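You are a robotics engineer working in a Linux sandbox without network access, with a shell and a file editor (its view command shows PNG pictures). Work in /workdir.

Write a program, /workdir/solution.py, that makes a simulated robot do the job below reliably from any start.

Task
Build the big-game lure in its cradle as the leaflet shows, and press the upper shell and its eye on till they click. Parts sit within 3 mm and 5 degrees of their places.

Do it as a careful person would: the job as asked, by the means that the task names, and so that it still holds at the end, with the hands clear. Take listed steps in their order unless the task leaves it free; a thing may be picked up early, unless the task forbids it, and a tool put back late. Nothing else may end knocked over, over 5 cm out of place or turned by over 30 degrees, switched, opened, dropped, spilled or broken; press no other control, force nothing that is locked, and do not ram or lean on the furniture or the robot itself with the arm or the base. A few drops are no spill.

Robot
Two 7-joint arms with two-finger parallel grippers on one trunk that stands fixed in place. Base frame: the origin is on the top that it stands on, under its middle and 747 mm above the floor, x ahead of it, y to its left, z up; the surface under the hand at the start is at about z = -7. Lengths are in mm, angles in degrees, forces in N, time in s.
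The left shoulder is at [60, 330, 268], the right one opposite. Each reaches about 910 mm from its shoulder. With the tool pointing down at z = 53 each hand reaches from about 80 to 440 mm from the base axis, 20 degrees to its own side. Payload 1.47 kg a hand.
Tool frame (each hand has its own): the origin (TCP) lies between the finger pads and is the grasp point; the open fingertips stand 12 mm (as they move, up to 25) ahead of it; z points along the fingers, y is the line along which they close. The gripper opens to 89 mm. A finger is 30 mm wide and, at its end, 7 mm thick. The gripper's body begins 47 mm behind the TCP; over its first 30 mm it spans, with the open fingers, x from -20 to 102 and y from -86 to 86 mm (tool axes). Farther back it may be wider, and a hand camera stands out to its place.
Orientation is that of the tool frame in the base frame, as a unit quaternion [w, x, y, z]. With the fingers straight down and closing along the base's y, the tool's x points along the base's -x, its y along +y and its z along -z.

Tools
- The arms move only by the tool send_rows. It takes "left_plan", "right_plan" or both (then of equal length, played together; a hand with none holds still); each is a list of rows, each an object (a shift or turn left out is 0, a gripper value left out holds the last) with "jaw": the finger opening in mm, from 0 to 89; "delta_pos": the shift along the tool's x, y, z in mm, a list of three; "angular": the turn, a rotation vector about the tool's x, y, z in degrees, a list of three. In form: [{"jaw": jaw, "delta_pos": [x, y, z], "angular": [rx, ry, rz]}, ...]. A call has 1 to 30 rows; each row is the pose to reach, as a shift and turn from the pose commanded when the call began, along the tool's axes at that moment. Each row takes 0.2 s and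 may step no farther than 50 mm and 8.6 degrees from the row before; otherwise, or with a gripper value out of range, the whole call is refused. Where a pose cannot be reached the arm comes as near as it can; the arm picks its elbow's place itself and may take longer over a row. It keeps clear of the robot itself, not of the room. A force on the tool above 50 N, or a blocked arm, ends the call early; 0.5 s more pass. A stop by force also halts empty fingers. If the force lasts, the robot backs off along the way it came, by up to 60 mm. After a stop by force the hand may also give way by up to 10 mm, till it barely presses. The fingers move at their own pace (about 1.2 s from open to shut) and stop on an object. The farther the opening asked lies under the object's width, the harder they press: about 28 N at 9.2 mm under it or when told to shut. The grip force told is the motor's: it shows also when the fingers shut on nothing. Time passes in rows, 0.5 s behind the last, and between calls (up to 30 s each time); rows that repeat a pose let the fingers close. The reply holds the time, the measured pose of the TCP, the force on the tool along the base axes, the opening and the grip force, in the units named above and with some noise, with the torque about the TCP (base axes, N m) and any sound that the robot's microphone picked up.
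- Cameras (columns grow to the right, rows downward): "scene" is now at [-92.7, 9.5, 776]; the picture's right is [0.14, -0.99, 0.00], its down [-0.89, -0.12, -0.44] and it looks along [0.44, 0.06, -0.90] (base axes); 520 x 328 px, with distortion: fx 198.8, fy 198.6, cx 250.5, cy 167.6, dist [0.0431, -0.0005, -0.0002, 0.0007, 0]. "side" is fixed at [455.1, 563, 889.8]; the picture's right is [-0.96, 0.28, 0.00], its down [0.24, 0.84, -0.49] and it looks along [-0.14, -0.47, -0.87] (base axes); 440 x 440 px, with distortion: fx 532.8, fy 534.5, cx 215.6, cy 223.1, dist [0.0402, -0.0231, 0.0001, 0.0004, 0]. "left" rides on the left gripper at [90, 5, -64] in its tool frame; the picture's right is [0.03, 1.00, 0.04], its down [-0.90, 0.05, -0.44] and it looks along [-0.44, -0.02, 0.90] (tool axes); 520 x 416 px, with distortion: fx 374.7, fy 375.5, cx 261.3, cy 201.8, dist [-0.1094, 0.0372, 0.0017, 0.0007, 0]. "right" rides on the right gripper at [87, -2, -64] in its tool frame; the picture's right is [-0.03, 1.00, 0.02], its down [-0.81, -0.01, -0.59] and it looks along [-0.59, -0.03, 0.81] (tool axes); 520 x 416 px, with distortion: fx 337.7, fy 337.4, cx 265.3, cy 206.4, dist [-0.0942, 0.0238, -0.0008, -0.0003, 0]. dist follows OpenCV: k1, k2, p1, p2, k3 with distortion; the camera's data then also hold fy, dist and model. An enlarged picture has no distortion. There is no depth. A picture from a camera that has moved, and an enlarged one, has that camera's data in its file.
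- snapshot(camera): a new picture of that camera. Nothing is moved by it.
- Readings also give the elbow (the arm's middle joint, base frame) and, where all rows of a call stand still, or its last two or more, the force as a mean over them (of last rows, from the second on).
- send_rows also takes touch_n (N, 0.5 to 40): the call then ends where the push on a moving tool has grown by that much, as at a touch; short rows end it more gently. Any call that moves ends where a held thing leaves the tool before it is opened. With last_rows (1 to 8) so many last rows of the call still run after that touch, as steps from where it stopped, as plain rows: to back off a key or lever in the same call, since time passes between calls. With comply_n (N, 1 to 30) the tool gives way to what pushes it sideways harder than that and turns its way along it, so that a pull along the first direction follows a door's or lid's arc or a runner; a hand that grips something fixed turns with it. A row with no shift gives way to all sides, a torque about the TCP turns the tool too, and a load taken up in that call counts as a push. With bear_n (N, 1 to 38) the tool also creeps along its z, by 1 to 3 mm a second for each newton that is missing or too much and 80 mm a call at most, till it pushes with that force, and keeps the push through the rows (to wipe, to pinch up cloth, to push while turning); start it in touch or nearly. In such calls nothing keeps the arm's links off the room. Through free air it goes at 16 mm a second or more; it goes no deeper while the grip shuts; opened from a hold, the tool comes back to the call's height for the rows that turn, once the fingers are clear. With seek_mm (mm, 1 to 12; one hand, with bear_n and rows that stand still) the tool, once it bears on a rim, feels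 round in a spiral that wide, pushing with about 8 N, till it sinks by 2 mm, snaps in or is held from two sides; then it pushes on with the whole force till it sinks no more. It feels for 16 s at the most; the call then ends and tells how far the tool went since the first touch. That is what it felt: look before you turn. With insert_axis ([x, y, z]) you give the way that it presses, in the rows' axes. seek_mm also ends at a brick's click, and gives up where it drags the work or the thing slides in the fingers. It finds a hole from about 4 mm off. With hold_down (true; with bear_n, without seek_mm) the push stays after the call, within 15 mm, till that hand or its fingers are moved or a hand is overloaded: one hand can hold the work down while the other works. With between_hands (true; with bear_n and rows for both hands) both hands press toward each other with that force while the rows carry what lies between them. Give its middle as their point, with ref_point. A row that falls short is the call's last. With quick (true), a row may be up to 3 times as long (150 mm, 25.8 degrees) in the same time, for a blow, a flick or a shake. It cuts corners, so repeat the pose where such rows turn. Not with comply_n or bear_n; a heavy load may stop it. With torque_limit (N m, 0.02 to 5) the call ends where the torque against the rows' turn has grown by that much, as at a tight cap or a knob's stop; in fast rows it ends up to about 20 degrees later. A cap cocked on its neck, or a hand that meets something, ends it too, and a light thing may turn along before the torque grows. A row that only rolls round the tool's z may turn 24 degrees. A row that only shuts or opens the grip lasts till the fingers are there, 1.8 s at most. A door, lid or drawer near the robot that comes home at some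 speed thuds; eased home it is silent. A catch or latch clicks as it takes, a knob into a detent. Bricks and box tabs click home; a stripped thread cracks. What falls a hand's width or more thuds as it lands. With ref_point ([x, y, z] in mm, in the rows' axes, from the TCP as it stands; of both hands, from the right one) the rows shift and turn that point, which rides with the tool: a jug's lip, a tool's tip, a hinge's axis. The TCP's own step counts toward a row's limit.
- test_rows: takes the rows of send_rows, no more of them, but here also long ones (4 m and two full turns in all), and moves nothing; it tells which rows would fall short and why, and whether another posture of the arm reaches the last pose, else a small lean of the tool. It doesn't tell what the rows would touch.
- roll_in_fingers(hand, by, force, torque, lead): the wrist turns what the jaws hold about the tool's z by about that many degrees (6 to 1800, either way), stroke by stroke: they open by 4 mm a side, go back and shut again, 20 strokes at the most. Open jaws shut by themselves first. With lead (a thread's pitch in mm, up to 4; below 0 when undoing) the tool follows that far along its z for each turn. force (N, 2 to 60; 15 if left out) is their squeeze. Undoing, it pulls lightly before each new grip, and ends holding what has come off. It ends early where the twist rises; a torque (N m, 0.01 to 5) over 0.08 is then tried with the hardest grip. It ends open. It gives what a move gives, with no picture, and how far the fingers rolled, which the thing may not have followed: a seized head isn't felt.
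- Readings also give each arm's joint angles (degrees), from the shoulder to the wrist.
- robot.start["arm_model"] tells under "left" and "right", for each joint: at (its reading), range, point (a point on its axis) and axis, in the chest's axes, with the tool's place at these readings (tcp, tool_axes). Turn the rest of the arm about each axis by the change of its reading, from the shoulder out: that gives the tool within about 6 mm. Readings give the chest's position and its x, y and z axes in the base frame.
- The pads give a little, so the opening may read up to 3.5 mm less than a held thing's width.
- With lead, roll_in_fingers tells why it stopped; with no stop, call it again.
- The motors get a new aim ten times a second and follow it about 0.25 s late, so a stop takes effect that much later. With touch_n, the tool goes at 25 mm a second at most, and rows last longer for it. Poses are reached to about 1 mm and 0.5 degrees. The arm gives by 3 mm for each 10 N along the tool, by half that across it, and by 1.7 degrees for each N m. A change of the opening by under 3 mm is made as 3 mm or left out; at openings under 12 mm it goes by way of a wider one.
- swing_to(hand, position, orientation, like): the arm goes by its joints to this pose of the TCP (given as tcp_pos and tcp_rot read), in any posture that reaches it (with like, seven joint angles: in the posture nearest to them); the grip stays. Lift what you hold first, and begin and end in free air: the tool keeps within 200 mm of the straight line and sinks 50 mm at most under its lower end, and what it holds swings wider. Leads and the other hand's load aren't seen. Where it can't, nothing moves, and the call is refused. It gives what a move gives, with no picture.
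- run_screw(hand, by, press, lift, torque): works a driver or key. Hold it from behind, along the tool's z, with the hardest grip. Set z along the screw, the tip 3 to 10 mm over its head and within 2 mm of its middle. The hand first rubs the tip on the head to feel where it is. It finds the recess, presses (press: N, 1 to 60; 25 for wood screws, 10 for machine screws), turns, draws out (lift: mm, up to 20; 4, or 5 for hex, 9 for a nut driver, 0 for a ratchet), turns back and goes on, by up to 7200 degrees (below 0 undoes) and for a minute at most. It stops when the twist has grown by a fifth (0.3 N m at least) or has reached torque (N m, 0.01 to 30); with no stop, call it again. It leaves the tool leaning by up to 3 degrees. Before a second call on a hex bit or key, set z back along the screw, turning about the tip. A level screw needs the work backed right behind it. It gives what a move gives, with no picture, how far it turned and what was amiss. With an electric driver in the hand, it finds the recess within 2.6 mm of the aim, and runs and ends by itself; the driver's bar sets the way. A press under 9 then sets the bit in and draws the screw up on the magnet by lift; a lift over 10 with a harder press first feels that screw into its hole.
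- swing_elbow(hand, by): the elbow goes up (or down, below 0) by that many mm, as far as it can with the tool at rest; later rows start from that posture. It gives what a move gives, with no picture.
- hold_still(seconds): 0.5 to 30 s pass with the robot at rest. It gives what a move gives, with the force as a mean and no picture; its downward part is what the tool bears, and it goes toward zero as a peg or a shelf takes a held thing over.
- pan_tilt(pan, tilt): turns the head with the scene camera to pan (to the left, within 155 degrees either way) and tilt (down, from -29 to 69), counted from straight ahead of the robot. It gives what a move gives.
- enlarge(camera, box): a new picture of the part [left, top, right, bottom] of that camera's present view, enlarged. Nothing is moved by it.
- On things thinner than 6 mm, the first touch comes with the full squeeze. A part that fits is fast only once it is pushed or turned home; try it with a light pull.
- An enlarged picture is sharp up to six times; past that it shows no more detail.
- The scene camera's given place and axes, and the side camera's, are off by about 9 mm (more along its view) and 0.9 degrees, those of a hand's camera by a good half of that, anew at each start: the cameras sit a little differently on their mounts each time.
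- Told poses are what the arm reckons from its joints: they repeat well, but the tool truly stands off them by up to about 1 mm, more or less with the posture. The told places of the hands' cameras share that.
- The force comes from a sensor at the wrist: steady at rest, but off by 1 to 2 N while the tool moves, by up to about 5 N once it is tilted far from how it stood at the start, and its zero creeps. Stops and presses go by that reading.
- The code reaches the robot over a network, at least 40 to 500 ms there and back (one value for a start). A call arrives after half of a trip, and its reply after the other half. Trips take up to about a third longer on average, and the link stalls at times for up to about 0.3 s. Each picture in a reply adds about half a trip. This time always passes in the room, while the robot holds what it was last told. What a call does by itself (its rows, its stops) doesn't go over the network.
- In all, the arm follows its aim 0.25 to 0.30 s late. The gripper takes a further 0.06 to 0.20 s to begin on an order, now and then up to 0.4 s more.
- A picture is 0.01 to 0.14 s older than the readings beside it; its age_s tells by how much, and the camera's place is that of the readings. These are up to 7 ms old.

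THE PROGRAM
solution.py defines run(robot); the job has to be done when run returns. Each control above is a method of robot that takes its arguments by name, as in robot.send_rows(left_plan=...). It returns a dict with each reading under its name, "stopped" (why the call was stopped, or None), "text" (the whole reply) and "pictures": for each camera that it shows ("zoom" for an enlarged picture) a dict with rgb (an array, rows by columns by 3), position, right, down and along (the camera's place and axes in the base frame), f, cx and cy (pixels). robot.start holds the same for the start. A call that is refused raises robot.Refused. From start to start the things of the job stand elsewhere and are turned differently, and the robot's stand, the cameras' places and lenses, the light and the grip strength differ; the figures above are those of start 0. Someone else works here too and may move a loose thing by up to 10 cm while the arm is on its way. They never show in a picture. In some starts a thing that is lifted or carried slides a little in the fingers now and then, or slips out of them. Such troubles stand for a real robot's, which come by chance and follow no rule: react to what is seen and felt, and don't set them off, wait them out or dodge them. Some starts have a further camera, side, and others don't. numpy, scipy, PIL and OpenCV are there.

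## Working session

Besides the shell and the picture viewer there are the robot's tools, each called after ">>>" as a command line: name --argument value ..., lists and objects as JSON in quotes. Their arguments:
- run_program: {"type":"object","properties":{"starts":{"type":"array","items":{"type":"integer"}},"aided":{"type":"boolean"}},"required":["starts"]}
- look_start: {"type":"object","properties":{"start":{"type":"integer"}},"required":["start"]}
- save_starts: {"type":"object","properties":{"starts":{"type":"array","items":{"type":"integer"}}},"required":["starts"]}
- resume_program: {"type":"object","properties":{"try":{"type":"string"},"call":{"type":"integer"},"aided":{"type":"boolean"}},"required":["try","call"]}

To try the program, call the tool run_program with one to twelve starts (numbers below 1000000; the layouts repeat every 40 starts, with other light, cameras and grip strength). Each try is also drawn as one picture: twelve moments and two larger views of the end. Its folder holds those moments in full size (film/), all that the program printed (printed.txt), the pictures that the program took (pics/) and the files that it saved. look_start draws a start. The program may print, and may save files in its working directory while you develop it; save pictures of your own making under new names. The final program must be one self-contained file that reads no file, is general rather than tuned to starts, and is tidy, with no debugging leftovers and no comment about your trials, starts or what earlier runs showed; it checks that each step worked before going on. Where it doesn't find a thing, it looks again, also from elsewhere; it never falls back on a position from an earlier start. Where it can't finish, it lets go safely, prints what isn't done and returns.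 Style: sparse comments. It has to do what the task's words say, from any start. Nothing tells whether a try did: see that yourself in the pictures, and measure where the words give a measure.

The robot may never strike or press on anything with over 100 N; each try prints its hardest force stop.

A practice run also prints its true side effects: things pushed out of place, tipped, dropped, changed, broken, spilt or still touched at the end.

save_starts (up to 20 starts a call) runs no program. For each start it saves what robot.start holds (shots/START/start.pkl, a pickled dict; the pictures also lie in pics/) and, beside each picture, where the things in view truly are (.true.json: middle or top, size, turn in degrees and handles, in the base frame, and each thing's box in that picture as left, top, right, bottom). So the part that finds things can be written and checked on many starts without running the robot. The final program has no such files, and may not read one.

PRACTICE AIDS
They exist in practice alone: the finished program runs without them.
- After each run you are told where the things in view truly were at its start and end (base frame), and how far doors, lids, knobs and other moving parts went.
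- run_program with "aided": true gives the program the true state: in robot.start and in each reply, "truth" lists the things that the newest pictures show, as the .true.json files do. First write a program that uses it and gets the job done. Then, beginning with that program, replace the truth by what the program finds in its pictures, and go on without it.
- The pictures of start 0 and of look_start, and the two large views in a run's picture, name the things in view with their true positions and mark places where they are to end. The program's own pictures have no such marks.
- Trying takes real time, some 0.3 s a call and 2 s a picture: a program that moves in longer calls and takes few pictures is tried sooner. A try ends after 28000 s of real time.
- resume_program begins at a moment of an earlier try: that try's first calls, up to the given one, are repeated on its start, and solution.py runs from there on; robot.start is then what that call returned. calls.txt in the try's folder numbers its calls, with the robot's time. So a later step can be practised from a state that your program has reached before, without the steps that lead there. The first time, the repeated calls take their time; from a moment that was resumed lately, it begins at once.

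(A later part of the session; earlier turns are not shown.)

```bash
cd /workdir && cat src/c_arm.py src/d_2grips.py
```

```text
# ---------------------------------------------------------------- arms

class Trouble(Exception):
    """A step did not work."""


FINGER_TINT = (1.05, 1.0, 0.85)
# from joint to joint, with the arm stretched upward; the axes are z and y in turn
LINKS = [shift(x, 0, z) for x, z in ((0, 0), (0, 0), (0, 293), (52.5, 0), (-77.5, 342.5), (0, 0), (-76, 97))]
FLANGE_TO_TOOL = shift(z=150) @ turn(z=180)


def enlarged(robot, camera, lens, pose, points, tiles):
    """Pictures, tiles by tiles, that cover the points as far as the camera at this pose sees them."""
    height, width = lens["rgb"].shape[:2]
    size = np.array([width, height], float)
    local = apply(inv(pose), points)
    local = np.c_[np.clip(local[:, :2] / np.maximum(local[:, 2:], 1), -1.3, 1.3), np.ones(len(local))]
    matrix = np.array([[lens["f"], 0, lens["cx"]], [0, lens.get("fy", lens["f"]), lens["cy"]], [0, 0, 1]])
    pixels = cv2.projectPoints(local, np.zeros(3), np.zeros(3), matrix, lens.get("dist"))[0][:, 0]
    low, high = np.clip(pixels.min(0), 0, size), np.clip(pixels.max(0), 0, size)
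    tile = size * np.clip(((high - low) / size).max() / (0.92 * tiles + 0.08), 1 / 6, 1)
    counts = np.maximum(np.ceil(((high - low) / tile - 0.08) / 0.92 - 0.01), 1).astype(int)
    pictures = []
    for cell in product(*map(range, counts)):
        middle = np.clip((low + high) / 2 + (cell - (counts - 1) / 2) * 0.92 * tile, tile / 2, size - tile / 2)
        box = np.r_[middle - tile / 2, middle + tile / 2].round(2).tolist()
        pictures.append(robot.enlarge(camera=camera, box=box)["pictures"]["zoom"])
    return pictures


def in_steps(start, poses, step):
    """Poses on the straight ways from one to the next, at most a row's worth apart."""
    dense = []
    for a, b in zip([start] + poses, poses):
        travel, spin = b[:3, 3] - a[:3, 3], rotvec(inv(a) @ b)
        count = int(max(norm(travel) / step, norm(spin) / 7.8)) + 1
        dense += [shift(*(travel * k / count)) @ a @ turn(*(spin * k / count)) for k in range(1, count + 1)]
    return dense


class Arm:
    """One arm with its hand and camera. Joint angles are counted as for the right arm."""

    def __init__(self, robot, side):
        self.robot, self.side = robot, side
        model = robot.start["arm_model"][side]
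        self.shoulder = np.add(robot.start["chest position"], model["point"][0])
        self.senses = np.resize([np.sign(model["axis"][0][2]), 1], 7)
        self.clicked = False
        self.note(robot.start)
        self.lens = robot.start["pictures"].get(side) or robot.snapshot(camera=side)["pictures"][side]
        self.mount = inv(self.pose) @ camera_pose(self.lens)
        self.mount_error = np.eye(4)
        pads = grid((-8, 0, 8), (-self.opening / 2, self.opening / 2), (-10, -5, 0, 5))
        grey = np.median(View([self.lens]).colours(apply(self.pose, pads)), axis=0) / FINGER_TINT + 1
        self.balance = np.clip(grey[1] / grey, 0.8, 1.25)

    def note(self, reply, goal=None):
        """Takes the readings; aim is the commanded pose, from which the next rows count."""
        w, x, y, z = reply[self.side + "_tcp_rot"]
        self.pose = shift(*reply[self.side + "_tcp_pos"])
        self.pose[:3, :3] = Rotation.from_quat([x, y, z, w]).as_matrix()
        self.joints = self.senses * reply[self.side + "_joint angles"]
        self.opening = reply[self.side + "_opening"]
        self.force = np.array(reply[self.side + "_ft_force"], float)
        self.clicked |= any(sound in str(reply.get("heard")) for sound in ("snap", "click"))
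        self.aim = self.pose
        if goal is not None and not reply["stopped"]:
            self.aim = shift(*np.clip(0.7 * (goal - self.pose)[:3, 3], -0.7, 0.7)) @ self.pose
        log(reply=reply)
        if "left the tool" in str(reply.get("stopped")):
            raise Trouble("the part slipped out of the fingers")
        return reply.get("stopped")

    # kinematics

    def bearing(self, pose):
        return heading(pose[:3, 3] - self.shoulder)

    def chain(self, joints):
        """The tool's pose at these joint angles, and the joints' places and axes."""
        frames = [shift(*self.shoulder)]
        for k, (link, angle) in enumerate(zip(LINKS, joints)):
            frames.append(frames[-1] @ link @ (turn(y=angle) if k % 2 else turn(z=angle)))
        frames = np.array(frames[1:])
        return frames[-1] @ FLANGE_TO_TOOL, frames[:, :3, 3], frames[range(7), :3, [2, 1, 2, 1, 2, 1, 2]]

    def posture(self, pose):
        """The joint angles that reach the pose with the elbow up."""
        z = pose[:3, 2]
        flange = pose[:3, 3] - 247 * z - self.shoulder
        forearm = unit(flange * [1, 1, 0])
        for _ in range(8):
            offset = unit(forearm - (forearm @ z) * z)
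            wrist = flange - 76 * offset
            span, out = norm(wrist), unit(wrist * [1, 1, 0])
            slope = (np.arcsin(wrist[2] / span) - np.radians(12.75)
                     - np.arccos(np.clip((span ** 2 + 351.2 ** 2 - 297.7 ** 2) / (702.4 * span), -1, 1)))
            forearm = np.cos(slope) * out + np.sin(slope) * UP
        under = np.sin(slope) * out - np.cos(slope) * UP
        elbow = wrist - 342.5 * forearm + 77.5 * under
        lean = np.degrees(np.arctan2(elbow @ out, elbow[2])) - 10.16
        twist = np.degrees(np.arctan2(z[1] * out[0] - z[0] * out[1], z @ under))
        return np.array([heading(wrist), lean, 0, 90 - np.degrees(slope) - lean, twist, angle_between(forearm, z),
                         -heading(offset @ pose[:3, :2])])

    def track(self, poses):
        """The joint angles through which rows along the poses would take the arm."""
        postures = [self.joints]
        for pose in in_steps(self.pose, poses, 30):
            tool, points, axes = self.chain(postures[-1])
            jacobian = np.r_[np.cross(axes, tool[:3, 3] - points).T / 1000, axes.T]
            change = np.r_[(pose - tool)[:3, 3] / 1000, np.radians(rotvec(pose @ inv(tool)))]
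            postures.append(postures[-1] + np.degrees(np.linalg.pinv(jacobian) @ change))
        return np.array(postures)

    def column_gap(self, tool, points, _):
        """How much nearer the hand could come to the arm's own column, and the wrist to the shoulder."""
        local = apply(inv(tool), np.linspace(self.shoulder * [1, 1, 0], self.shoulder, 12))[:, None]
        hand = norm(local - np.clip(local, HAND_BOXES[..., 0], HAND_BOXES[..., 1])).min()
        return min(hand - 70, norm(points[5] - self.shoulder) - 102)

    def elbow_drift(self, joints):
        """How far the elbow stands beside the upright plane through shoulder and wrist."""
        points = self.chain(joints)[1] - self.shoulder
        return abs(points[3] @ unit(np.cross(UP, points[5])))

    def aimed(self, target, distance, yaw, lean):
        """The tool pose whose camera has the target in the middle of its picture."""
        tool = facing_down(yaw, lean)
        return shift(*(target - apply(tool @ self.mount, [0, 0, distance]))) @ tool

    # calls

    def rows(self, poses, jaw=None):
        rows, spin = [], np.zeros(3)
        for pose in poses:
            step = inv(self.aim) @ pose
            short = rotvec(step)
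            spin = min(short, short - 360 * unit(short), key=lambda way: norm(way - spin))
            rows.append({"delta_pos": step[:3, 3].round(3).tolist(), "angular": spin.round(3).tolist()})
            if jaw is not None:
                rows[-1]["jaw"] = float(np.clip(jaw, 0, 89))
        return {self.side + "_plan": rows}

    def send(self, poses, jaw=None, **options):
        return self.note(self.robot.send_rows(**self.rows(poses, jaw), **options), poses[-1])

    def can_follow(self, poses):
        try:
            text = self.robot.test_rows(**self.rows(poses))["text"]
        except self.robot.Refused:
            log('REFUSED test')
            return False
        log('TEST', len(poses), text[:160], when="fall short" in text)
        return "fall short" not in text

    def confirm(self, goal, stopped):
        if stopped or norm((self.pose - goal)[:3, 3]) > 12:
            raise Trouble(f"the {self.side} arm did not arrive ({stopped or 'out of reach'})")

    def follow(self, poses, step=40.0, jaw=None, **options):
        """Moves straight from pose to pose, by at most step a row. Tells whether an awaited touch ended it."""
        dense = in_steps(self.aim, poses, step)
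        for first in range(0, len(dense), 22):
            part = dense[first:first + 22]
            stopped = self.send(part + part[-1:], jaw, **options)
            if stopped and options:
                return True
            self.confirm(part[-1], stopped)
        return False

    def swing(self, pose):
        """Goes to the pose by the joints, into the elbow-up posture; tells whether it could."""
        x, y, z, w = Rotation.from_matrix(pose[:3, :3]).as_quat().tolist()
        try:
            reply = self.robot.swing_to(hand=self.side, position=pose[:3, 3].tolist(), orientation=[w, x, y, z],
                                        like=(self.senses * self.posture(pose)).tolist())
        except self.robot.Refused:
            log('swing refused')
            return False
        self.confirm(pose, self.note(reply, pose))
        log('swung', self.posture(pose).round(), self.joints.round(), when=np.abs(self.posture(pose) - self.joints).max() > 8)
        return True

    def set_jaw(self, *openings):
        """Goes from one opening to the next; tells whether that was stopped."""
        rows = [{"jaw": float(np.clip(opening, 0, 89))} for opening in openings]
        return self.note(self.robot.send_rows(**{self.side + "_plan": rows}), self.aim)

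    # the camera

    def fingers(self, tool):
        return [(Solid(grid(*box)), tool) for box in finger_boxes(self.opening)]

    def look(self, points, tiles=1):
        camera = self.pose @ self.mount @ self.mount_error
        view = View(enlarged(self.robot, self.side, self.lens, camera, points, tiles), self.mount_error, self.balance)
        self.pose = view.tool = view.told @ inv(self.mount)
        view.blockers = self.fingers(view.tool)
        return view

    def would_see(self, tool, points, blockers):
        view = View([self.lens], inv(camera_pose(self.lens)) @ tool @ self.mount @ self.mount_error)
        return view.shows(points, blockers + self.fingers(tool))



# ---------------------------------------------------------------- grips

# for a part that goes to a free spot first, release and rest are its poses there as it is let go and afterwards
Grip = namedtuple("Grip", "cost tool width release rest", defaults=(None, None))
Plan = namedtuple("Plan", "cost arm part grip tool goal")


def grip_width(kind, scale):
    widths = {"lower shell": 55.5, "upper shell": 55.5, "lip": 2.76, "eye": 14.4}
    return scale * (widths.get(kind) or 2 * CYLINDERS[kind][0])


def pinch(x, z, yaw, lean, offset, width):
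    """Tool pose in a part's frame, with the fingers' lowest corner at height z and their tips offset from x."""
    corner = 15.5 * abs(np.sin(np.radians(lean)))
    return shift(x, 0, z + corner) @ turn(z=yaw) @ shift(offset) @ facing_down(0, lean) @ shift(z=-tip_reach(width))


def edge_rise(lean, offset):
    """How far above their lowest corner the ends of fingers that pinch so pass the part's middle."""
    return max(0, 15.5 * abs(np.sin(np.radians(lean))) - offset * np.tan(np.radians(lean)))


def upright_grips(kind, scale):
    """Ways to hold a part so that it can be set into its place."""
    leans, offsets, width = (0, -10, 10, -20, 20, -30, 30, 45), [0], grip_width(kind, scale)
    if "shell" in kind:
        heights = (-11, -8, -5.5) if kind == "lower shell" else (1.5, 3.5, 5.5)
        spots = [(abs(x - 15) / 12 + k, x * scale, z, yaw)
                 for x in (15, 0, 30, -15, -30) for k, z in enumerate(heights) for yaw in (0, 180)]
        leans = (0, -10, 10, -20, 20, 30, 42)
    elif kind == "lip":
        spots = [(abs(x - 26) / 8 + 5 * (yaw == 0), x * scale, 2.5, yaw) for x in (22, 28, 36, 44) for yaw in (0, 180)]
    elif kind == "eye":
        spots, offsets = [(0, 0, -0.8, 0), (1, 0, 0.4, 0)], (0, -6, 6, -11, 11)
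    else:
        yaws, offsets = range(-180, 180, 15) if kind == "hanger" else [0], (0, -6, 6, -11, 11)
        spots = [(abs(yaw) / 180 + (abs(yaw) > 95), 0, 2 - SHELL_FLOOR * scale, yaw) for yaw in yaws]
    grips, most_rise = [], 1.7 if kind == "eye" else 3
    for (cost, x, z, yaw), lean, offset in product(spots, leans, offsets):
        if kind == "lower shell":
            z = max(z - edge_rise(lean, offset), 1.5 - SHELL_HEIGHT * scale)
        if len(offsets) == 1 or edge_rise(lean, offset) < most_rise and abs(offset) < 14 * np.cos(np.radians(lean)):
            cost += max(lean / 10, -lean / 7) + abs(offset) / 8
            grips.append(Grip(cost, pinch(x, z, yaw, lean, offset, width), width))
    return grips


def righting_grips(part, scale):
    """Ways to hold a fallen part so that it can be turned by a quarter, or so far that it tips on by itself."""
    width = grip_width(part.kind, scale)
    # a foot is a frame in the part: now the ground is depth along its x, afterwards it is the plane z = 0
    feet, depth, stance = [np.eye(4)], width / 2, np.eye(4)
    # the fingers' slant from the foot's z, their height above the ground now and afterwards, the tilt at release
    ways = [(slant, 1, 1.5, 0) for slant in (35, 40, 45)] + [(80, 1, 15 * scale, 11), (90, 1, 15 * scale, 14)]
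    if part.kind == "hanger":
        feet, ways[1:3] = [turn(z=90), turn(z=-90)], [(40, 1, 0.5, 0), (45, 1, -0.7, 0)]
    elif part.kind == "lip":
        feet = [shift(25.07 * scale, 0, -16.7 * scale) @ turn(z=yaw) for yaw in (90, -90)]
        depth, width, stance = 2 * scale, 55.45 * scale, turn(y=-7)
        ways = [(slant, -0.2, 2, 0) for slant in (30, 35, 40, 45)]
    elif part.kind == "eye" and part.pose[2, 2] < -0.7:
        feet, depth = [shift(depth, 0, 3.7 * scale) @ turn(y=-90)], 3.7 * scale
        ways = [(90, 1.5, 1.5, 1), (90, 1.5, 1.5, 7), (82, 0.7, 1.5, 1), (82, 0.7, 1.5, 8)]
    elif part.kind == "eye":
        ways = [(90, 3, 0, 20), (90, 3.5, -1.5, 40), (100, 3.5, -1.5, 45), (110, 3.5, -1.5, 50)]
    else:
        ways += [(30, 1, 1.5, 0), (52, 1, 1.5, 10), (60, 1, 1.5, 8), (70, 1, 1.5, 8)]
    grips = []
    for foot, (slant, now, afterwards, tilt) in product(feet, ways):
        tips = depth - now - 15.5 * abs(np.cos(np.radians(slant)))
        tool = pinch(tips, afterwards, *((180, -slant) if slant < 55 else (0, slant)), 0, width)
        rest = inv(foot) @ nudged(np.eye(4), np.r_[0, 0, 0, rotvec(stance)], foot[:3, 3])
        drop = 0 if tilt else max(0, 1.5 - afterwards)
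        release = shift(depth, 0, drop) @ turn(y=tilt) @ shift(-depth) @ rest
        grips.append(Grip(tilt / 8 + drop / 2, foot @ tool, width, release, rest))
    return grips


def shifting_grips(part):
    """Ways to hold a part that is hard to get at, just to move it to a free spot as it lies."""
    up = likenesses(part)[0][2, :3]
    rest = max([turn(x=90 * k) for k in range(4)] + [turn(y=90), turn(y=-90)], key=lambda pose: pose[2, :3] @ up)
    corners = apply(rest, np.concatenate([solid.corners for solid in part.shape.solids]))
    size = np.ptp(corners, axis=0)
    rest = shift(*-(corners.min(0) + size * [0.5, 0.5, 0])) @ rest
    depth, ends, grips = max(size[2] / 8, size[2] - 23), [(rest, rest)], []
    if part.kind == "lip" and abs(rest[2, 0]) > 0.7:
        ends = [tuple(shift(0, side * size[2] / 2, z) @ turn(x=side * tilt) @ rest for z, tilt in ((1, 50), (2.6, 90)))
                for side in (-1, 1)]
    for yaw, lean, offset, shallow in product((0, 180, 90, -90), (0, -20, 20, 40), (0, -7, 7, -12, 12, -20, 20),
                                              range(1 + (part.kind in CYLINDERS))):
        width, length = size[:2] if yaw % 180 else size[1::-1]
        if part.kind in ROUND and abs(up[2]) > 0.7 and yaw % 180:
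            continue
        overhang = 8 * (part.kind in CYLINDERS and length > 1.5 * width and abs(up[2]) < 0.7)
        z = depth + shallow * size[2] / 4
        if (width > 10 and z + edge_rise(lean, offset) < depth + min(0.3 * size[2], 8)
                and abs(offset) < 14 * np.cos(np.radians(lean)) + overhang):
            cost = 15 + abs(lean) / 10 + abs(offset) / 8 + (yaw % 180 > 0) + 5 * shallow + 4 * (abs(offset) > 14)
            for skew, end in product((0, -15, 15) if part.kind in CYLINDERS and width > 1.5 * length else [0], ends):
                span = width + abs(skew) / 12
                grips.append(Grip(cost + abs(skew) / 3, inv(rest) @ pinch(0, z, yaw + skew, lean, offset, span),
                                  span, *end))
    return [grip for grip in grips if hand_gap(grip.tool, grip.width, part.shape.wire[:, :3]) > 2]


def grips_for(part, scale):
    if part.shape.large:
        return upright_grips(part.kind, scale)
    on_edge = part.kind == "lip" and abs(part.pose[2, 1]) < 0.75
    return ((upright_grips(part.kind, scale) if on_edge or not part.lying else righting_grips(part, scale))
            + shifting_grips(part))


def likenesses(part):
    """Poses of the part that are as good as its own."""
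    if abs(part.pose[2, 2]) > 0.7:
        return round_about(part.pose) if part.kind in ROUND else [part.pose]
    pose = part.pose @ turn(z=heading(-part.pose[2])) if part.kind in ROUND else part.pose
    if part.kind == "eye":
        return [pose]
    return [pose, nudged(pose, np.r_[0, 0, 0, 180 * pose[:3, 0]], part.centre)]
```

```bash
cd /workdir && cat src/d_1room.py src/d_3job.py
```

```text
# ---------------------------------------------------------------- the room

class Room:
    """The leaflet and the walls, and ways for the hands that keep off them."""
    FRONT = np.array([-0.89, 0, 0.45])
    STAND = Solid(np.r_[grid((-3, 195), (-230, 230), [0]), grid([132], (-230, 230), [270])])

    def __init__(self, view, table):
        self.leaflet = self.find_leaflet(view, table)
        self.walls = self.find_walls(view, table)

    @staticmethod
    def find_leaflet(view, table):
        """Pose of the middle of the leaflet's lower edge, with x pointing behind it."""
        edges = []
        xs, ys = np.arange(-130, 130, 4.0), np.arange(-560, 480, 10.0)
        for yaw in range(-34, 35, 2):
            frame = shift(500, 0, table) @ turn(z=yaw)
            paper = view.colours(apply(frame, grid(xs, ys, [0])))[:, [0, 2]].min(1).reshape(len(xs), len(ys)).clip(0)
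            rise = np.clip(np.log((paper[2:] + 10) / (paper[:-2] + 10)), 0, 0.6)
            score = cv2.blur(rise, (45, 1), borderType=cv2.BORDER_CONSTANT)
            i, j = np.unravel_index(cv2.blur(score, (5, 1)).argmax(), score.shape)
            edges.append((score[i, j], frame @ shift(xs[i + 1], ys[j])))
        return max(edges, key=lambda entry: entry[0])[1]

    @staticmethod
    def find_walls(view, table):
        """Planes that face out along the far and the left edge of the mat, with a margin for the camera's error."""
        flat, points = view.plan(np.array([300, 0, table]), 1000, 6.0)
        hue = (flat[..., 1].clip(0) + 5) / (flat[..., 0].clip(0) + 5) * view.frames(points)
        mat = grown(grown(hue > np.percentile(hue[120:-120, 120:-120], 85) / 1.14, -4), 4)
        corners = cv2.boxPoints(cv2.minAreaRect(points[mat][:, :2].astype(np.float32)))
        normals = unit(corners - np.roll(corners, 1, axis=0))
        normals = normals[normals.argmax(0)]
        return np.c_[normals, np.zeros(2), 25 - (corners @ normals.T).max(0)]

    def measure_wall(self, view, table):
        """Corrects the left wall by a hand camera's view, if that shows the edge of the mat."""
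        normal, offsets = self.walls[1, :3], np.arange(-40, 90, 2.0)
        feet = np.outer(np.arange(-100, 700, 10), np.cross(normal, UP)) - self.walls[1, 3] * normal + table * UP
        points = feet[:, None] + offsets[:, None] * normal
        rgb = view.sample(view.project(points)).clip(0) + 5
        seen = view.shows(points.reshape(-1, 3), grow=8).reshape(points.shape[:2])
        hue = np.where(seen, rgb[..., 1] / rgb[..., 0], np.nan)
        edges = offsets[:-5][(hue[:, :-5] > 1.12 * hue[:, 5:]).sum(0) > 10]
        log('wall', self.walls[1], edges)
        if len(edges):
            self.walls[1, 3] += 14 - edges[-1]

    def leaflet_gap(self, pose, load=NOTHING):
        points = apply(inv(self.leaflet) @ pose, np.r_[HAND_CORNERS, load])
        return np.max([points @ self.FRONT, points[:, 2] - 265, np.abs(points[:, 1]) - 225], axis=0).min()

    def wall_gap(self, tool, points, axes):
        """How far the hand and the joints' housings stay from the walls."""
        halves = axes[3:] * np.array([[45], [0], [25], [0]])
        beyond = [(corners @ self.walls[:, :3].T + self.walls[:, 3]).max()
                  for corners in (np.r_[points[3:] - halves, points[3:] + halves], apply(tool, HAND_CORNERS))]
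        return -max(beyond[0] + 55, beyond[1] + 10)

    def is_roomy(self, arm):
        """Whether the walls are beyond the reach of the arm's elbow."""
        return (self.walls @ np.r_[arm.shoulder, 1]).max() < -430

    def cost(self, arm, pose, load=NOTHING):
        """About 0 for an easy pose; from about 20 on it is likely out of reach or too near the leaflet or a wall."""
        joints = arm.posture(pose)
        tool, points, axes = arm.chain(joints)
        span, (twist, bend, roll) = norm(points[5] - arm.shoulder), np.abs(joints[4:])
        excess = [(175 - span) / 18, (span - 590) / 12, (25 - bend) / 8, (bend - 115) / 10, (roll - 150) / 6,
                  (twist - 100) / 20, (abs(joints[0]) - 150) / 6, norm((tool - pose)[:3, 3]) / 8,
                  (25 - arm.column_gap(tool, points, axes)) / 5, (40 - self.wall_gap(tool, points, axes)) / 4,
                  (22 - self.leaflet_gap(pose, load)) / 4]
        return float((np.maximum(excess, 0) ** 2).sum() + (roll / 250) ** 2)

    def clears(self, arm, postures, load, floor):
        """Whether the arm keeps off the walls, the leaflet and the floor, or at least comes no nearer than it is."""
        chains = [arm.chain(joints) for joints in postures]
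        gaps = np.array([(self.wall_gap(*chain) - 18, self.leaflet_gap(chain[0], load) - 18,
                          lowest(chain[0], load) - floor) for chain in chains])
        allowed = np.minimum(np.minimum(gaps[0], gaps[-1] * [0, 1, 1]) - 3, 0)
        return (gaps >= allowed).all()

    def route(self, arm, start, goal, load=NOTHING):
        """Poses from start to goal that keep the wrist in its range and clear of the arm's column and the leaflet."""
        yaws = [tool_yaw(pose) for pose in (start, goal)]
        tilts = [rotvec(inv(facing_down(yaw)) @ pose) for yaw, pose in zip(yaws, (start, goal))]
        first, last = arm.posture(start), arm.posture(goal)
        spin = (last[0] - last[6]) - (first[0] - first[6])
        if start is arm.pose and abs(arm.joints[6] - first[6]) > 270:
            spin += 360 * np.sign(arm.joints[6] - first[6])
        spin += wrap(yaws[1] - yaws[0] - spin)
        floor = min(lowest(start, load), lowest(goal, load))
        radius = min(max(norm((pose[:3, 3] - arm.shoulder)[:2]) for pose in (start, goal)) + abs(spin), 250)
        count = int(np.clip(max(norm((goal - start)[:3, 3]) / 60, abs(spin) / 30), 1, 9))
        poses = []
        for share in np.arange(1, count) / count:
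            spot = start[:3, 3] + share * (goal - start)[:3, 3]
            out = (spot - arm.shoulder) * [1, 1, 0]
            pose = shift(*(spot + unit(out) * max(0, radius - norm(out))))
            pose = pose @ facing_down(yaws[0] + share * spin) @ turn(*(tilts[0] + share * (tilts[1] - tilts[0])))
            pose = shift(z=max(0, floor - lowest(pose, load))) @ pose
            outward = (shift(*(unit(out) * more)) @ pose for more in range(0, 150, 15))
            pose = next((pose for pose in outward if arm.column_gap(*arm.chain(arm.posture(pose))) > 40), pose)
            poses.append(shift(*(self.leaflet[:3, :3] @ self.FRONT * max(0, 30 - self.leaflet_gap(pose, load)))) @ pose)
        return poses + [goal]

# ---------------------------------------------------------------- the job

Step = namedtuple("Step", "name kind x y z yaw entry")
# entry: how far above its place a part first meets what guides it
STEPS = ([Step("lower shell", "lower shell", 0, 0, 0, 0, 10.0)]
         + [Step(f"{kind} at {x} mm", kind, x, y, SHELL_FLOOR, yaw, 8.7 if kind == "hanger" else 10.7)
            for kind, x, y, yaw in SOCKETS]
         + [Step("lip", "lip", *apply(LIP_SLOT, [-8.3, 0, 0]), heading(LIP_SLOT[:3, 0]), 13.6),
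            Step("upper shell", "upper shell", 0, 0, 0, 0, 13.6), Step("eye", "eye", *STUD, SHELL_HEIGHT, 0, 4.0)])
SNAP_ON = ("upper shell", "eye")
FREE_SPOTS = [(x, -54, 0) for x in (-110, -70, -25, 115)] + [(x, 38, 0) for x in (-110, -70, 110)]
SPOTS_ON_LURE = [(x, 0, 2 * SHELL_HEIGHT) for x in (0, 30)]
CARRY_HEIGHT = 76.0
# shifts in x and y and turns by which a part is rubbed over the mouth of its guide
RINGS = [(*point[:2], 0) for radius, count in ((0.8, 6), (1.6, 10)) for point in circle(radius, count=count)]
ACROSS = [(max(0, 0.3 * k - 4), 2.3 * np.sin(0.35 * k), 0) for k in range(1, 31)]
ALONG = [(x, 0.4 * (-1) ** x, 0) for x in (-1, -2, -1, 0, 1, 2, 3, 1, -1, -2, -3, -4, -5)]
TWISTS = [(0, 0, 3 * k) for k in (1, 0, -1, -2, 0, 1, 2, 3, 1, -1, -3)]
# shifts along and across the lip, and heights over its top
SWAY = [(0.8 * np.sin(0.5 * k), 1.5 * np.sin(0.8 * k), 1.5 - k / 7) for k in range(44)]


def around(centre, radius):
    return circle(radius, *centre, 12)


def rescaled(pose, view, scale):
    """Where a part of nominal size would look as one of that scale does at the pose."""
    return shift(*((pose[:3, 3] - view.eye) * (1 / scale - 1))) @ pose


def rubs_for(kind, depth):
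    """The patterns for a part that rests so far under the mouth of its guide."""
    if kind == "lip":
        return [ALONG, ACROSS] if depth > 1.8 else [ACROSS, ALONG]
    return [TWISTS if kind == "hanger" and depth > 3.5 else RINGS]


def cheapest_first(options):
    return [option for _, option in sorted(options, key=lambda entry: entry[0])]


class Bench:
    """What is known of the work place, and the arms' moves and looks in it. One arm works at a time."""

    def __init__(self, robot):
        self.robot = robot
        self.left, self.right = self.arms = Arm(robot, "left"), Arm(robot, "right")
        self.arm = self.room = self.cradle = self.lure = self.held = None
        self.scale, self.shapes, self.table = 1.0, make_shapes(1.0), -5.0
        self.loose, self.built, self.ground, self.bumps = [], [], NOTHING, NOTHING
        self.tables, self.last_seen, self.variety = {}, {}, cycle((0, 0, 20, -20, 35, -10, -35))

    # what stands where

    def place_of(self, step):
        return shift(*np.multiply((step.x, step.y, step.z), self.scale)) @ turn(z=step.yaw)

    def part(self, kind, pose):
        return Part(kind, self.shapes[kind], pose)

    def in_place(self, step):
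        return self.part(step.kind, self.lure @ self.place_of(step))

    def fixed_parts(self):
        return [self.part("cradle", self.cradle)] + [self.in_place(step) for step in self.built]

    def topmost(self):
        """The cradle or shell that the next part goes onto."""
        return [part for part in self.fixed_parts() if part.shape.large][-1]

    def slab(self):
        """The cradle's board, as a thing that hides what lies beside it."""
        return Solid(grid(*CRADLE_TOP.T, (-2.5, -CRADLE_HEIGHT)) * self.scale), self.cradle

    def over_lure(self, point):
        return bool(self.built) and norm(apply(inv(self.cradle), point)[:2] / LURE_HALVES) < self.scale

    def level_at(self, point):
        """About how high a loose part rests there."""
        if self.over_lure(point):
            return self.topmost().centre[2] + SHELL_HEIGHT / 2
        spot = apply(inv(self.cradle), point)[:2] / self.scale
        return self.table + (CRADLE_HEIGHT + 3 if ((spot > CRADLE_TOP[0]) & (spot < CRADLE_TOP[1])).all() else 6)

    def load(self):
        """Points of the held part, in the tool frame."""
        return self.held.cloud()[::7] if self.held else NOTHING

    def raised(self, pose, load=NOTHING):
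        return shift(z=max(0, self.table + CARRY_HEIGHT - lowest(pose, load))) @ pose

    # moving

    def try_swings(self, route):
        """Goes along the route by the joints, in as few swings as keep clear; tells whether it could."""
        arm, joints, stops = self.arm, self.arm.joints, []
        while route:
            ways = ((k, np.linspace(joints, arm.posture(route[k]), 25)) for k in reversed(range(min(len(route), 5))))
            k = next((k for k, way in ways if self.room.clears(arm, way, self.load(), self.table + 68)), None)
            if k is None:
                log('no swing')
                return False
            stops.append(route[k])
            joints, route = arm.posture(route[k]), route[k + 1:]
        return all(arm.swing(pose) for pose in stops)

    def try_move(self, goal, jaw=None):
        """Goes through free air, by rows where the elbow stays up and clear, else by swings; tells whether it could."""
        arm, start, load = self.arm, self.arm.pose, self.load()
        route = self.room.route(arm, start, goal, load)
        postures = arm.track(route)
        foreseeable = np.abs(postures[:, 2]).max() < 65 or np.ptp(postures, axis=0).max() < 5
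        by_rows = ((foreseeable or self.room.is_roomy(arm)) and self.room.clears(arm, postures, load, self.table)
                   and arm.can_follow(route))
        drift_allowed = np.clip(self.room.wall_gap(*arm.chain(postures[-1])) / 3, 10, 60)
        ends_well = foreseeable and arm.elbow_drift(postures[-1]) < drift_allowed and postures[-1, 5] > -20
        if not (by_rows and ends_well) and self.try_swings(route):
            if jaw is not None:
                arm.set_jaw(jaw)
            return True
        if not by_rows or arm.pose is not start:
            log('no move', goal, by_rows)
            return False
        arm.follow(route, 25 if self.held else 40, jaw)
        return True

    def aloft(self, bearings):
        """Easy poses high over the work, toward the bearings; the best come first."""
        options = []
        for (k, bearing), radius in product(enumerate(bearings), (250, 310, 370, 430)):
            pose = shift(*self.arm.shoulder[:2]) @ turn(z=bearing) @ shift(radius, 0, 305) @ facing_down(0)
            options.append((2.5 * k + radius / 40 + self.room.cost(self.arm, pose, self.load()), pose))
        return cheapest_first(options)[:8]

    def move(self, *goals, jaw=None):
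        """Goes to the first of the goals to which there is a way, if need be by way of a pose high up."""
        def reach(poses):
            return any(self.try_move(pose, jaw) for pose in poses)

        def detours():
            yield self.aloft([self.arm.bearing(self.arm.pose)])
            yield [shift(z=rise) @ self.arm.pose for rise in (220, 150, 80) if self.arm.pose[2, 3] + rise < 420]
            yield self.aloft([self.arm.bearing(self.arm.pose)])
            yield self.aloft([self.arm.bearing(goals[0])])

        if not (reach(goals) or any(reach(poses) and reach(goals) for poses in detours())):
            raise Trouble(f"the {self.arm.side} arm finds no way")

    def park(self):
        arm, outward = self.arm, 1 if self.arm is self.left else -1
        bearing = 0.0 if arm is self.left else -25.0
        if self.cradle is not None:
            bearing = outward * max(outward * bearing,
                                    outward * arm.bearing(self.cradle) + (70 if arm is self.left else 85))
        self.move(*self.aloft(bearing - outward * np.arange(0, 40, 10)))

    def arm_for(self, spot):
        return min(self.arms, key=lambda arm: norm(arm.shoulder[:2] - spot[:2]) - 60 * (arm is self.arm))

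    def use(self, arm):
        if self.arm not in (None, arm):
            self.park()
        self.arm = arm
        if arm in self.tables:
            lift = shift(z=self.tables[arm] - self.table)
            self.table, self.cradle, self.lure = self.tables[arm], lift @ self.cradle, lift @ self.lure

    def touch(self, spot, doubt):
        """Sets the shut fingertips on the spot; gives the height at which they meet it."""
        arm, options = self.arm, []
        for yaw in (0, 30, -30, 60, -60, 120, -120, 180):
            pose = shift(*spot) @ shift(z=tip_reach(0)) @ facing_down(tool_yaw(arm.pose) + yaw)
            options.append((round(max(self.room.cost(arm, pose), self.room.cost(arm, self.raised(pose)))), pose))
        tool = cheapest_first(options)[0]
        self.move(self.raised(tool), jaw=0)
        arm.set_jaw(0)
        if (arm.follow([shift(z=doubt) @ tool], 3, touch_n=6)
                or not arm.follow([shift(z=-doubt) @ tool], 0.6, touch_n=4)):
            raise Trouble("the fingertips did not meet the work where it was seen")
        return arm.pose[2, 3] - tip_reach(0)

    # looking

    def look(self, points, tiles=1):
        view = self.arm.look(points, tiles)
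        view.blockers.append((Room.STAND, self.room.leaflet))
        if self.arm in self.tables:
            view.blockers.append(self.slab())
        return view

    def look_from(self, points, distance, yaws, lean=0.0, tiles=1, subject=None):
        """Goes to a pose that has the camera about at that distance, lean and one of the yaws, and looks."""
        options, body, blockers = [], NOTHING, []
        if subject and not subject.shape.large:
            others = [other for other in self.loose + self.fixed_parts() if other is not subject]
            body, blockers = subject.cloud()[::9], [self.slab(), *solids_of(others)]
        for yaw, more_yaw, more_lean, farther in product(yaws, (0, -20, 20, -50, 50), (0, -12, 12, 24), (0, -30, 50)):
            pose = self.arm.aimed(points.mean(0), distance + farther, yaw + more_yaw, lean + more_lean)
            pose = self.raised(pose, self.load())
            cost = abs(more_yaw) / 15 + abs(more_lean) / 10 + abs(farther) / 40
            cost += 15 * hidden((pose @ self.arm.mount)[:3, 3], body, blockers).sum() / max(len(body), 1)
            options.append((cost + self.room.cost(self.arm, pose, self.load()), pose))
        poses = cheapest_first(option for option in options if option[0] < 30)
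        if any(self.try_move(pose, None if self.held or distance < 185 else 89) for pose in poses[:4] + poses[4:60:7]):
            return self.look(points, tiles)
        raise Trouble(f"the {self.arm.side} arm finds no place to look from")

    def scene_view(self, points):
        lens = self.robot.snapshot(camera="scene")["pictures"]["scene"]
        return View(enlarged(self.robot, "scene", lens, camera_pose(lens), points, 2))

    def find_room(self):
        self.robot.pan_tilt(pan=0, tilt=60)
        self.room = Room(self.scene_view(around([300, 0, 0], 1100)), self.table)
        log('room', self.room.leaflet, self.room.walls.ravel(), self.room.walls @ [60, 330, 0, 1])

    def clear_view(self):
        """Takes both hands up, over the leaflet's height, and aside."""
        self.find_room()
        for self.arm in self.arms:
            self.try_move(shift(z=max(0, 315 - self.arm.pose[2, 3])) @ self.arm.pose)
        for self.arm in self.arms:
            with suppress(Trouble):
                self.park()
        self.find_room()
        for self.arm in self.arms:
            self.park()
        self.room.measure_wall(self.left.look(around(self.left.pose[:3, 3] * [1, 1, 0], 400)), self.table)

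    def find_cradle(self):
        shape = self.shapes["cradle"]
        for pan, y in ((0, 0), (-20, -250), (20, 250)):
            self.robot.pan_tilt(pan=pan, tilt=60)
            view = self.scene_view(grid((40, 640), (y - 450, y + 420), [0]))
            middle, poses = shift(250, y - 50, self.table + CRADLE_HEIGHT), []
            for size in (0.93, 0.965, 1, 1.035, 1.07):
                poses += match(shape, round_about(rescaled(middle, view, size), 2), view, 240, 2.2, keep=2)
            pose, share = best_fit(shape, poses, [view], [20, 20, 20, 0.7, 0.7, 3], reaches=(8, 6, 4, 3, 2, 1.5))
            log('scene', share, view=view)
            if share > 0.6:
                self.cradle = shift(*view.on_level(pose[:3, 3] - view.eye, middle[2, 3])) @ turn(z=heading(pose[:3, 0]))
                return
        raise Trouble("the cradle is not to be seen")

    def calibrate(self, arm):
        """Finds the hand camera's true place, the cradle and the lure's size from several views of the cradle."""
        self.use(arm)
        shape, sightings, first = self.shapes["cradle"], [], self.cradle
        scale_sigma = 0.001 if self.tables else 0.05
        for roll, lean, distance in ((0, 5, 280), (60, -12, 200), (135, 20, 400), (115, -10, 200), (-70, 30, 190),
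                                     (-130, -5, 330), (-30, 0, 240), (30, 20, 350), (90, 5, 260), (-90, 5, 230)):
            try:
                view = self.look_from(apply(self.cradle, grid((-135, 135), (-50, 50), [0])), distance,
                                      [arm.bearing(self.cradle) + roll], lean)
            except Trouble:
                continue
            poses = [rescaled(self.cradle, view, size) @ turn(z=yaw)
                     for size in (1, 0.94, 0.97, 1.03, 1.06) for yaw in (-2, -1, 0, 1, 2)]
            pose, share = best_fit(shape, match(shape, poses, view, 45, 1.2), [view], [10, 10, 10, 0.7, 0.7, 3],
                                   reaches=(4, 3, 2, 1.2, 0.8, 0.6))
            log('cal', roll, share, when=share < 0.8)
            if share > 0.55:
                sightings.append((view, pose))
                _, self.cradle, _, slack = solve_mount(shape, sightings, scale_sigma)
            if share <= 0.55 or slack > 1.5:
                self.find_work()
                sightings = []
            if len(sightings) == 6:
                break
        if len(sightings) < 4:
            raise Trouble(f"the {arm.side} camera's views of the cradle disagree")
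        error, self.cradle, size, slack = solve_mount(shape, sightings, scale_sigma, self.touch(self.cradle[:3, 3], 8))
        log('calibrated', error, self.cradle, size * self.scale, slack)
        if not self.tables and norm((self.cradle - first)[:2, 3]) < 40:
            self.room.leaflet = shift(*(self.cradle - first)[:3, 3]) @ self.room.leaflet
        arm.mount_error = error
        self.scale *= size
        self.shapes = make_shapes(self.scale)
        self.table = self.tables[arm] = self.cradle[2, 3] - CRADLE_HEIGHT * self.scale
        self.lure = self.cradle @ shift(z=SHELL_HEIGHT * self.scale)
        arm.follow([self.raised(arm.pose)])

    def shift_work(self, pose):
        change = pose @ inv(self.topmost().pose)
        if not self.built or norm((change @ self.cradle - self.cradle)[:3, 3]) > 4:
            self.cradle = change @ self.cradle
        if self.lure is not None:
            self.lure = change @ self.lure

    def find_work(self):
        """Looks for the cradle with what is built in it, which is not where it was."""
        top = self.topmost()
        for roll in (0, 70, -70):
            view = self.look_from(around(top.centre, 230), 380, [self.arm.bearing(top.pose) + roll], 10, 2)
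            held = [self.part(self.held.kind, view.tool @ self.held.pose)] if self.held else []
            poses = [found for size in ((1,) if self.tables else (1, 0.94, 0.97, 1.03, 1.06)) for found in match(
                top.shape, round_about(rescaled(top.pose, view, size), 2), view, 160, 1.8, keep=2)]
            pose, share = best_fit(top.shape, poses, [view], [10, 10, 5, 0.3, 0.3, 3], reaches=(4, 3, 2, 1, 0.6),
                                   blockers=solids_of(held, True))
            log('find_work', share, view=view)
            if share > 0.55:
                spot = view.on_level(pose[:3, 3] - view.eye, top.pose[2, 3])
                return self.shift_work(shift(*spot) @ turn(z=heading(pose[:3, 0])))
        raise Trouble(f"the {top.kind} is not to be seen")

    def sight_work(self, view, others=()):
        """Corrects the lure's pose by the view; tells whether it was there."""
        top = self.topmost()
        inside = [part for part in self.fixed_parts()[1:] if part.kind != top.kind]
        blockers = solids_of([*inside, *others], True)
        poses = [top.pose] + match(top.shape, [top.pose @ turn(z=yaw) for yaw in (0, -1, 1)], view, 6, 0.7, 1, blockers)
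        pose, share = best_fit(top.shape, poses, [view], [2, 2, 1, 0.2, 0.2, 1], blockers=blockers)
        log('work', share, inv(top.pose) @ pose, view=view, parts=[top, *inside, *others], scale=self.scale)
        if share > 0.45:
            self.shift_work(levelled(pose))
        return share > 0.45

    def take_stock(self, view, found):
        """Joins the parts found in the view with those known; of each thing the best reading stays."""
        known = list(self.loose)
        for part in known:
            blockers = solids_of([other for other in known if not coincide(part, other, view)], True)
            found[part] = 0.5
            if view.shows(part.cloud()[::9], blockers).mean() > 0.8:
                pose, found[part] = relocate(part, [view], blockers)
                part.pose = pose if found[part] > 0.62 else part.pose
        self.loose = []
        for part in sorted(found, key=found.get, reverse=True):
            if found[part] < 0.45:
                self.last_seen[part.kind] = part.centre
            elif not any(coincide(part, other, view) for other in self.loose):
                self.loose.append(part)

    def survey(self, spot, yaw, kinds, thorough):
        self.use(self.arm_for(spot))
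        view = self.look_from(around([*spot, self.table], 260), 380, [yaw], tiles=3)
        log('survey', spot, yaw, view=view, scale=self.scale, table=self.table, side=self.arm.side, leaflet=self.room.leaflet, parts=self.fixed_parts())
        if "shell" in kinds[0]:
            found = [find_shell(kind, self.shapes[kind], view, self.table + 7) for kind in self.lacking(kinds)]
            self.take_stock(view, {part: share for part, share in found if share > 0.6})
        else:
            known = [part for part in self.loose if part.shape.large] + self.fixed_parts()
            shapes = {step.kind: self.shapes[step.kind] for step in STEPS if step not in self.built}
            lost = self.lacking(kinds) if thorough else []
            self.take_stock(view, find_fittings(shapes, view, self.table, self.level_at, known, lost))
        self.ground = np.r_[self.ground[~view.shows(self.ground)], raised_ground(view, self.table, self.loose)]
        log('loose', [(p.kind[:3] + 'L' * p.lying.item(), *p.centre.round().astype(int).tolist()) for p in self.loose])

    def forget(self, part):
        self.loose = [other for other in self.loose if other is not part]
        self.last_seen[part.kind] = part.centre

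    def lacking(self, kinds):
        todo = [step.kind for step in STEPS if step not in self.built]
        return [kind for kind in kinds if todo.count(kind) > sum(part.kind == kind for part in self.loose)]

    def search(self, kinds, fewest=0, most=14):
        """Looks, from one place after another, till the parts of these kinds that are still needed are found."""
        x, y = self.cradle[:2, 3]
        side = 1 if "shell" in kinds[0] else -1
        beside = (x + 10, y + 275 * side)
        spots = [(beside, 0), (beside, 75), (beside, -75), ((x, y), 0), ((x + 100, y + 380 * side), 0),
                 ((x - 70, y + 400 * side), 0), ((x - 70, y), 60), ((x, y - 275 * side), 0),
                 ((x + 130, y + 150 * side), 0), ((620, y + 380 * side), 140 * side),
                 ((620, y - 380 * side), -140 * side)]
        if kinds[0] in self.last_seen:
            near = self.last_seen[kinds[0]][:2]
            spots = [(near, 0), (near, 90), spots[0], (near, -90)] + spots[1:]
        for count, (spot, yaw) in enumerate(spots[:most]):
            one_will_do = count > 1 and len(kinds) == 1 and any(part.kind in kinds for part in self.loose)
            if count >= fewest and (one_will_do or not self.lacking(kinds)):
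                return
            with suppress(Trouble):
                self.survey(np.array(spot), yaw + next(self.variety), kinds, count > 0 or kinds[0] in self.last_seen)
```

```bash
cd /workdir && cat src/dev.py src/x1.py build.sh final.sh off/t_pics.py; ls off; ls runs/031_start2013/pics | wc -l; ls runs/031_start2013/pics | tail -5
```

```text
import pickle as _pk, time as _time, builtins as _b, os as _os, zlib as _z
np.set_printoptions(suppress=True, precision=2, linewidth=200)
DUMP, SEEN, _T = [], [], [0.0]
OFFLINE = 'OFFLINE' in globals()
_LOG = None if OFFLINE else open('log.txt', 'w')
import warnings; warnings.filterwarnings('ignore', 'Gimbal')
def P(pose): return '[%.2f %.2f %.2f|%.1f %.1f %.1f]' % (*pose[:3, 3], *Rotation.from_matrix(pose[:3, :3]).as_euler('xyz', degrees=True))
def log(*a, when=True, reply=None, seen=None, view=None, **kw):
    if reply is not None:
        _T[0] = reply['t']
        extra = {k: v for k, v in reply.items() if v is not None and not k.startswith(('left', 'right', 'chest', 'head')) and not k.startswith(('stops so', 'stopped in', 'hardest')) and k not in ('t', 'text', 'pictures', 'truth', 'arm_model')}
        if 'as much as was asked' in str(extra.get('stopped')): extra = {k: v for k, v in extra.items() if not k.startswith('stopped')}
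        if not extra: return
        a = ('REPLY', extra)
    if seen is not None:
        if seen[0]: seen[0].merit, seen[0].contrast, seen[0].colour = seen[1], seen[2:], np.ones(3); SEEN.append(seen[0])
        return
    if view is not None:
        if OFFLINE: return
        DUMP.append(dict(tag=a[0], t=_T[0], jpg=cv2.imencode('.jpg', np.clip(view.rgb[..., ::-1] + 0.5, 0, 255).astype(np.uint8), [1, 97, cv2.IMWRITE_JPEG_SAMPLING_FACTOR, cv2.IMWRITE_JPEG_SAMPLING_FACTOR_444])[1],
                     state={k: v for k, v in view.__dict__.items() if k not in ('rgb', 'blockers')}, blockers=[(s.corners, p) for s, p in view.blockers],
                     **{k: [(p.kind, p.pose) for p in v] if k == 'parts' else v for k, v in kw.items()}))
        a = ('  view', len(DUMP) - 1) + a
    if when:
        _b.print('%.0f' % _T[0], *[P(x) if getattr(x, 'shape', 0) == (4, 4) else '%.2f' % x if isinstance(x, (float, np.floating)) else x for x in a], file=_LOG, flush=True)
def T(robot, name): return [t for t in robot.start['truth'] if name in t['name']]
if not OFFLINE:
    _run = run
    def print(*a): _b.print(*a); log('PRINT', *a)
    CALLS = []
    class _Rec:
        def __init__(s, r): s._r, s._last = r, r.start
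        def __getattr__(s, n):
            f = getattr(s._r, n)
            if n not in ('send_rows', 'swing_to', 'swing_elbow', 'test_rows'): return f
            def g(**k):
                c = dict(name=n, args=k, before={a: b for a, b in s._last.items() if a.startswith(('left', 'right', 't')) and a not in ('text', 'truth')}); CALLS.append(c)
                try: r = f(**k)
                except s._r.Refused as e: c['refused'] = str(e); raise
                c['after'] = {a: b for a, b in r.items() if a not in ('pictures', 'truth')}
                if n != 'test_rows': s._last = r
                return r
            return g
    def run(robot):
        try: _run(_Rec(robot))
        finally: _pk.dump(DUMP, open('dump.pkl', 'wb')); _pk.dump((robot.start['arm_model'], robot.start['chest position'], CALLS), open('calls.pkl', 'wb'))

DROPS = {'weight': 1, 'rattle': 1, 'hanger': 1, 'lip': 1, 'eye': 1}
_take, _from, _n = Job.take, {}, {}
def take(self, plan):
    _take(self, plan)
    kind = plan.part.kind
    if plan.grip.rest is not None or not DROPS.get(kind): return
    DROPS[kind] -= 1
    arm = self.arm; rng = np.random.default_rng(int(abs(arm.pose[0, 3]) * 100))
    c0 = _from.setdefault(kind, arm.pose[:3, 3].copy()); step = next(step for step in STEPS if step not in self.built)
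    way = (self.in_place(step).centre - c0) * [1, 1, 0]; f = max(0, rng.uniform(-0.3, 1)); yaw = tool_yaw(arm.pose)
    if f:
        spot = (c0 + f * way) * [1, 1, 0]; tilt = inv(facing_down(yaw)) @ shift(*-arm.pose[:3, 3]) @ arm.pose @ turn(y=rng.uniform(-6, 6))
        poses = [self.raised(shift(*spot) @ facing_down(yaw + y) @ tilt, self.load()) for y in range(-180, 180, 30)]
        with suppress(Trouble): self.move(*cheapest_first((self.room.cost(arm, p, self.load()), p) for p in poses)[:3])
    self.held = None
    arm.send([shift(*(unit(way) * 6 * k * (f > 0))) @ arm.aim for k in range(1, 5)], arm.opening + 20)
    self.last_seen[kind] = arm.pose[:3, 3]
    raise Trouble('DROP %s f%.1f' % (kind, f))
Job.take = take
#!/bin/bash
cd /workdir; cat src/a_geo.py src/b_vision.py src/c_arm.py src/d_*.py "$@" > solution.py; python3 -c "import ast;ast.parse(open('solution.py').read())"
#!/bin/bash
cd /workdir; cat src/a_geo.py src/b_vision.py src/c_arm.py src/d_*.py | grep -v '^\s*log(' > solution.py
python3 - <<'PY'
import re
s = open('/workdir/solution.py').read()
s = re.sub(r'\n+(# -{20})', r'\n\n\n\1', s)
s = re.sub(r'\n{4,}', '\n\n\n', s).rstrip() + '\n'
open('/workdir/solution.py', 'w').write(s)
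PY
python3 off/lint.py
import sys, glob, cv2, numpy as np, json
run, t0, t1, n = sys.argv[1], float(sys.argv[2]), float(sys.argv[3]), int(sys.argv[4])
T = {int(l.split()[0]): float(l.split()[1]) for l in open(f'/workdir/runs/{run}/calls.txt') if l[0].isdigit()}
fs = sorted((int(f.split('/')[-1].split('_')[0]), f) for f in glob.glob(f'/workdir/runs/{run}/pics/*_zoom.png'))
ks = {k for k, _ in fs}
fs = [(k, f) for k, f in fs if t0 <= T.get(k, 0) <= t1 and k - 1 not in ks and k + 1 not in ks]
print([(k, int(T[k])) for k, _ in fs])
fs = [fs[i] for i in np.unique(np.linspace(0, len(fs) - 1, n).round().astype(int))]
ims = []
for k, f in fs:
    im = cv2.resize(cv2.imread(f), (300, 260), interpolation=cv2.INTER_AREA); cv2.putText(im, f'{k} {T[k]:.0f}s', (4, 16), 0, 0.55, (0, 0, 255), 2); ims.append(im)
while len(ims) % 5: ims.append(0 * ims[0])
cv2.imwrite('/workdir/v/show.png', np.vstack([np.hstack(ims[i:i + 5]) for i in range(0, len(ims), 5)]))
E0.pkl
cradle.pkl
crop.py
g0.py
g1.py
g2.py
g3.py
g4.py
g5.py
g6.py
held.py
ik1.py
ik2.py
lib.py
lint.py
lower.pkl
multi.py
scene.py
show.py
story.py
sum.py
t_11.py
t_185.py
t_32.py
t_calls.py
t_centre.py
t_crop.py
t_det.py
t_det2.py
t_end.py
t_eye.py
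t_fall.py
t_held.py
t_ins.py
t_lip.py
t_lip2.py
t_mem.py
t_met.py
t_pics.py
t_plan.py
t_probe.py
t_probe2.py
t_ring2.py
t_slips.py
t_stats.py
t_stats2.py
t_strip.py
t_stuck.py
t_wall.py
v_mask.py
1166
978_zoom.png
986_zoom.json
986_zoom.png
991_zoom.json
991_zoom.png
```

```bash
cd /workdir && python3 off/t_pics.py 031_start2013 1500 1900 20 && ls runs/031_start2013/film
```

```text
[(865, 1509), (869, 1516), (873, 1519), (901, 1560), (906, 1572), (941, 1624), (946, 1638), (975, 1680), (978, 1687), (986, 1700), (991, 1703), (1022, 1765), (1027, 1768), (1054, 1810), (1057, 1813), (1063, 1824), (1066, 1834), (1103, 1893), (1106, 1894)]
00_0s.png
01_64s.png
02_164s.png
03_327s.png
04_498s.png
05_868s.png
06_1101s.png
07_1515s.png
08_1886s.png
09_2584s.png
10_3059s.png
11_3560s.png
```

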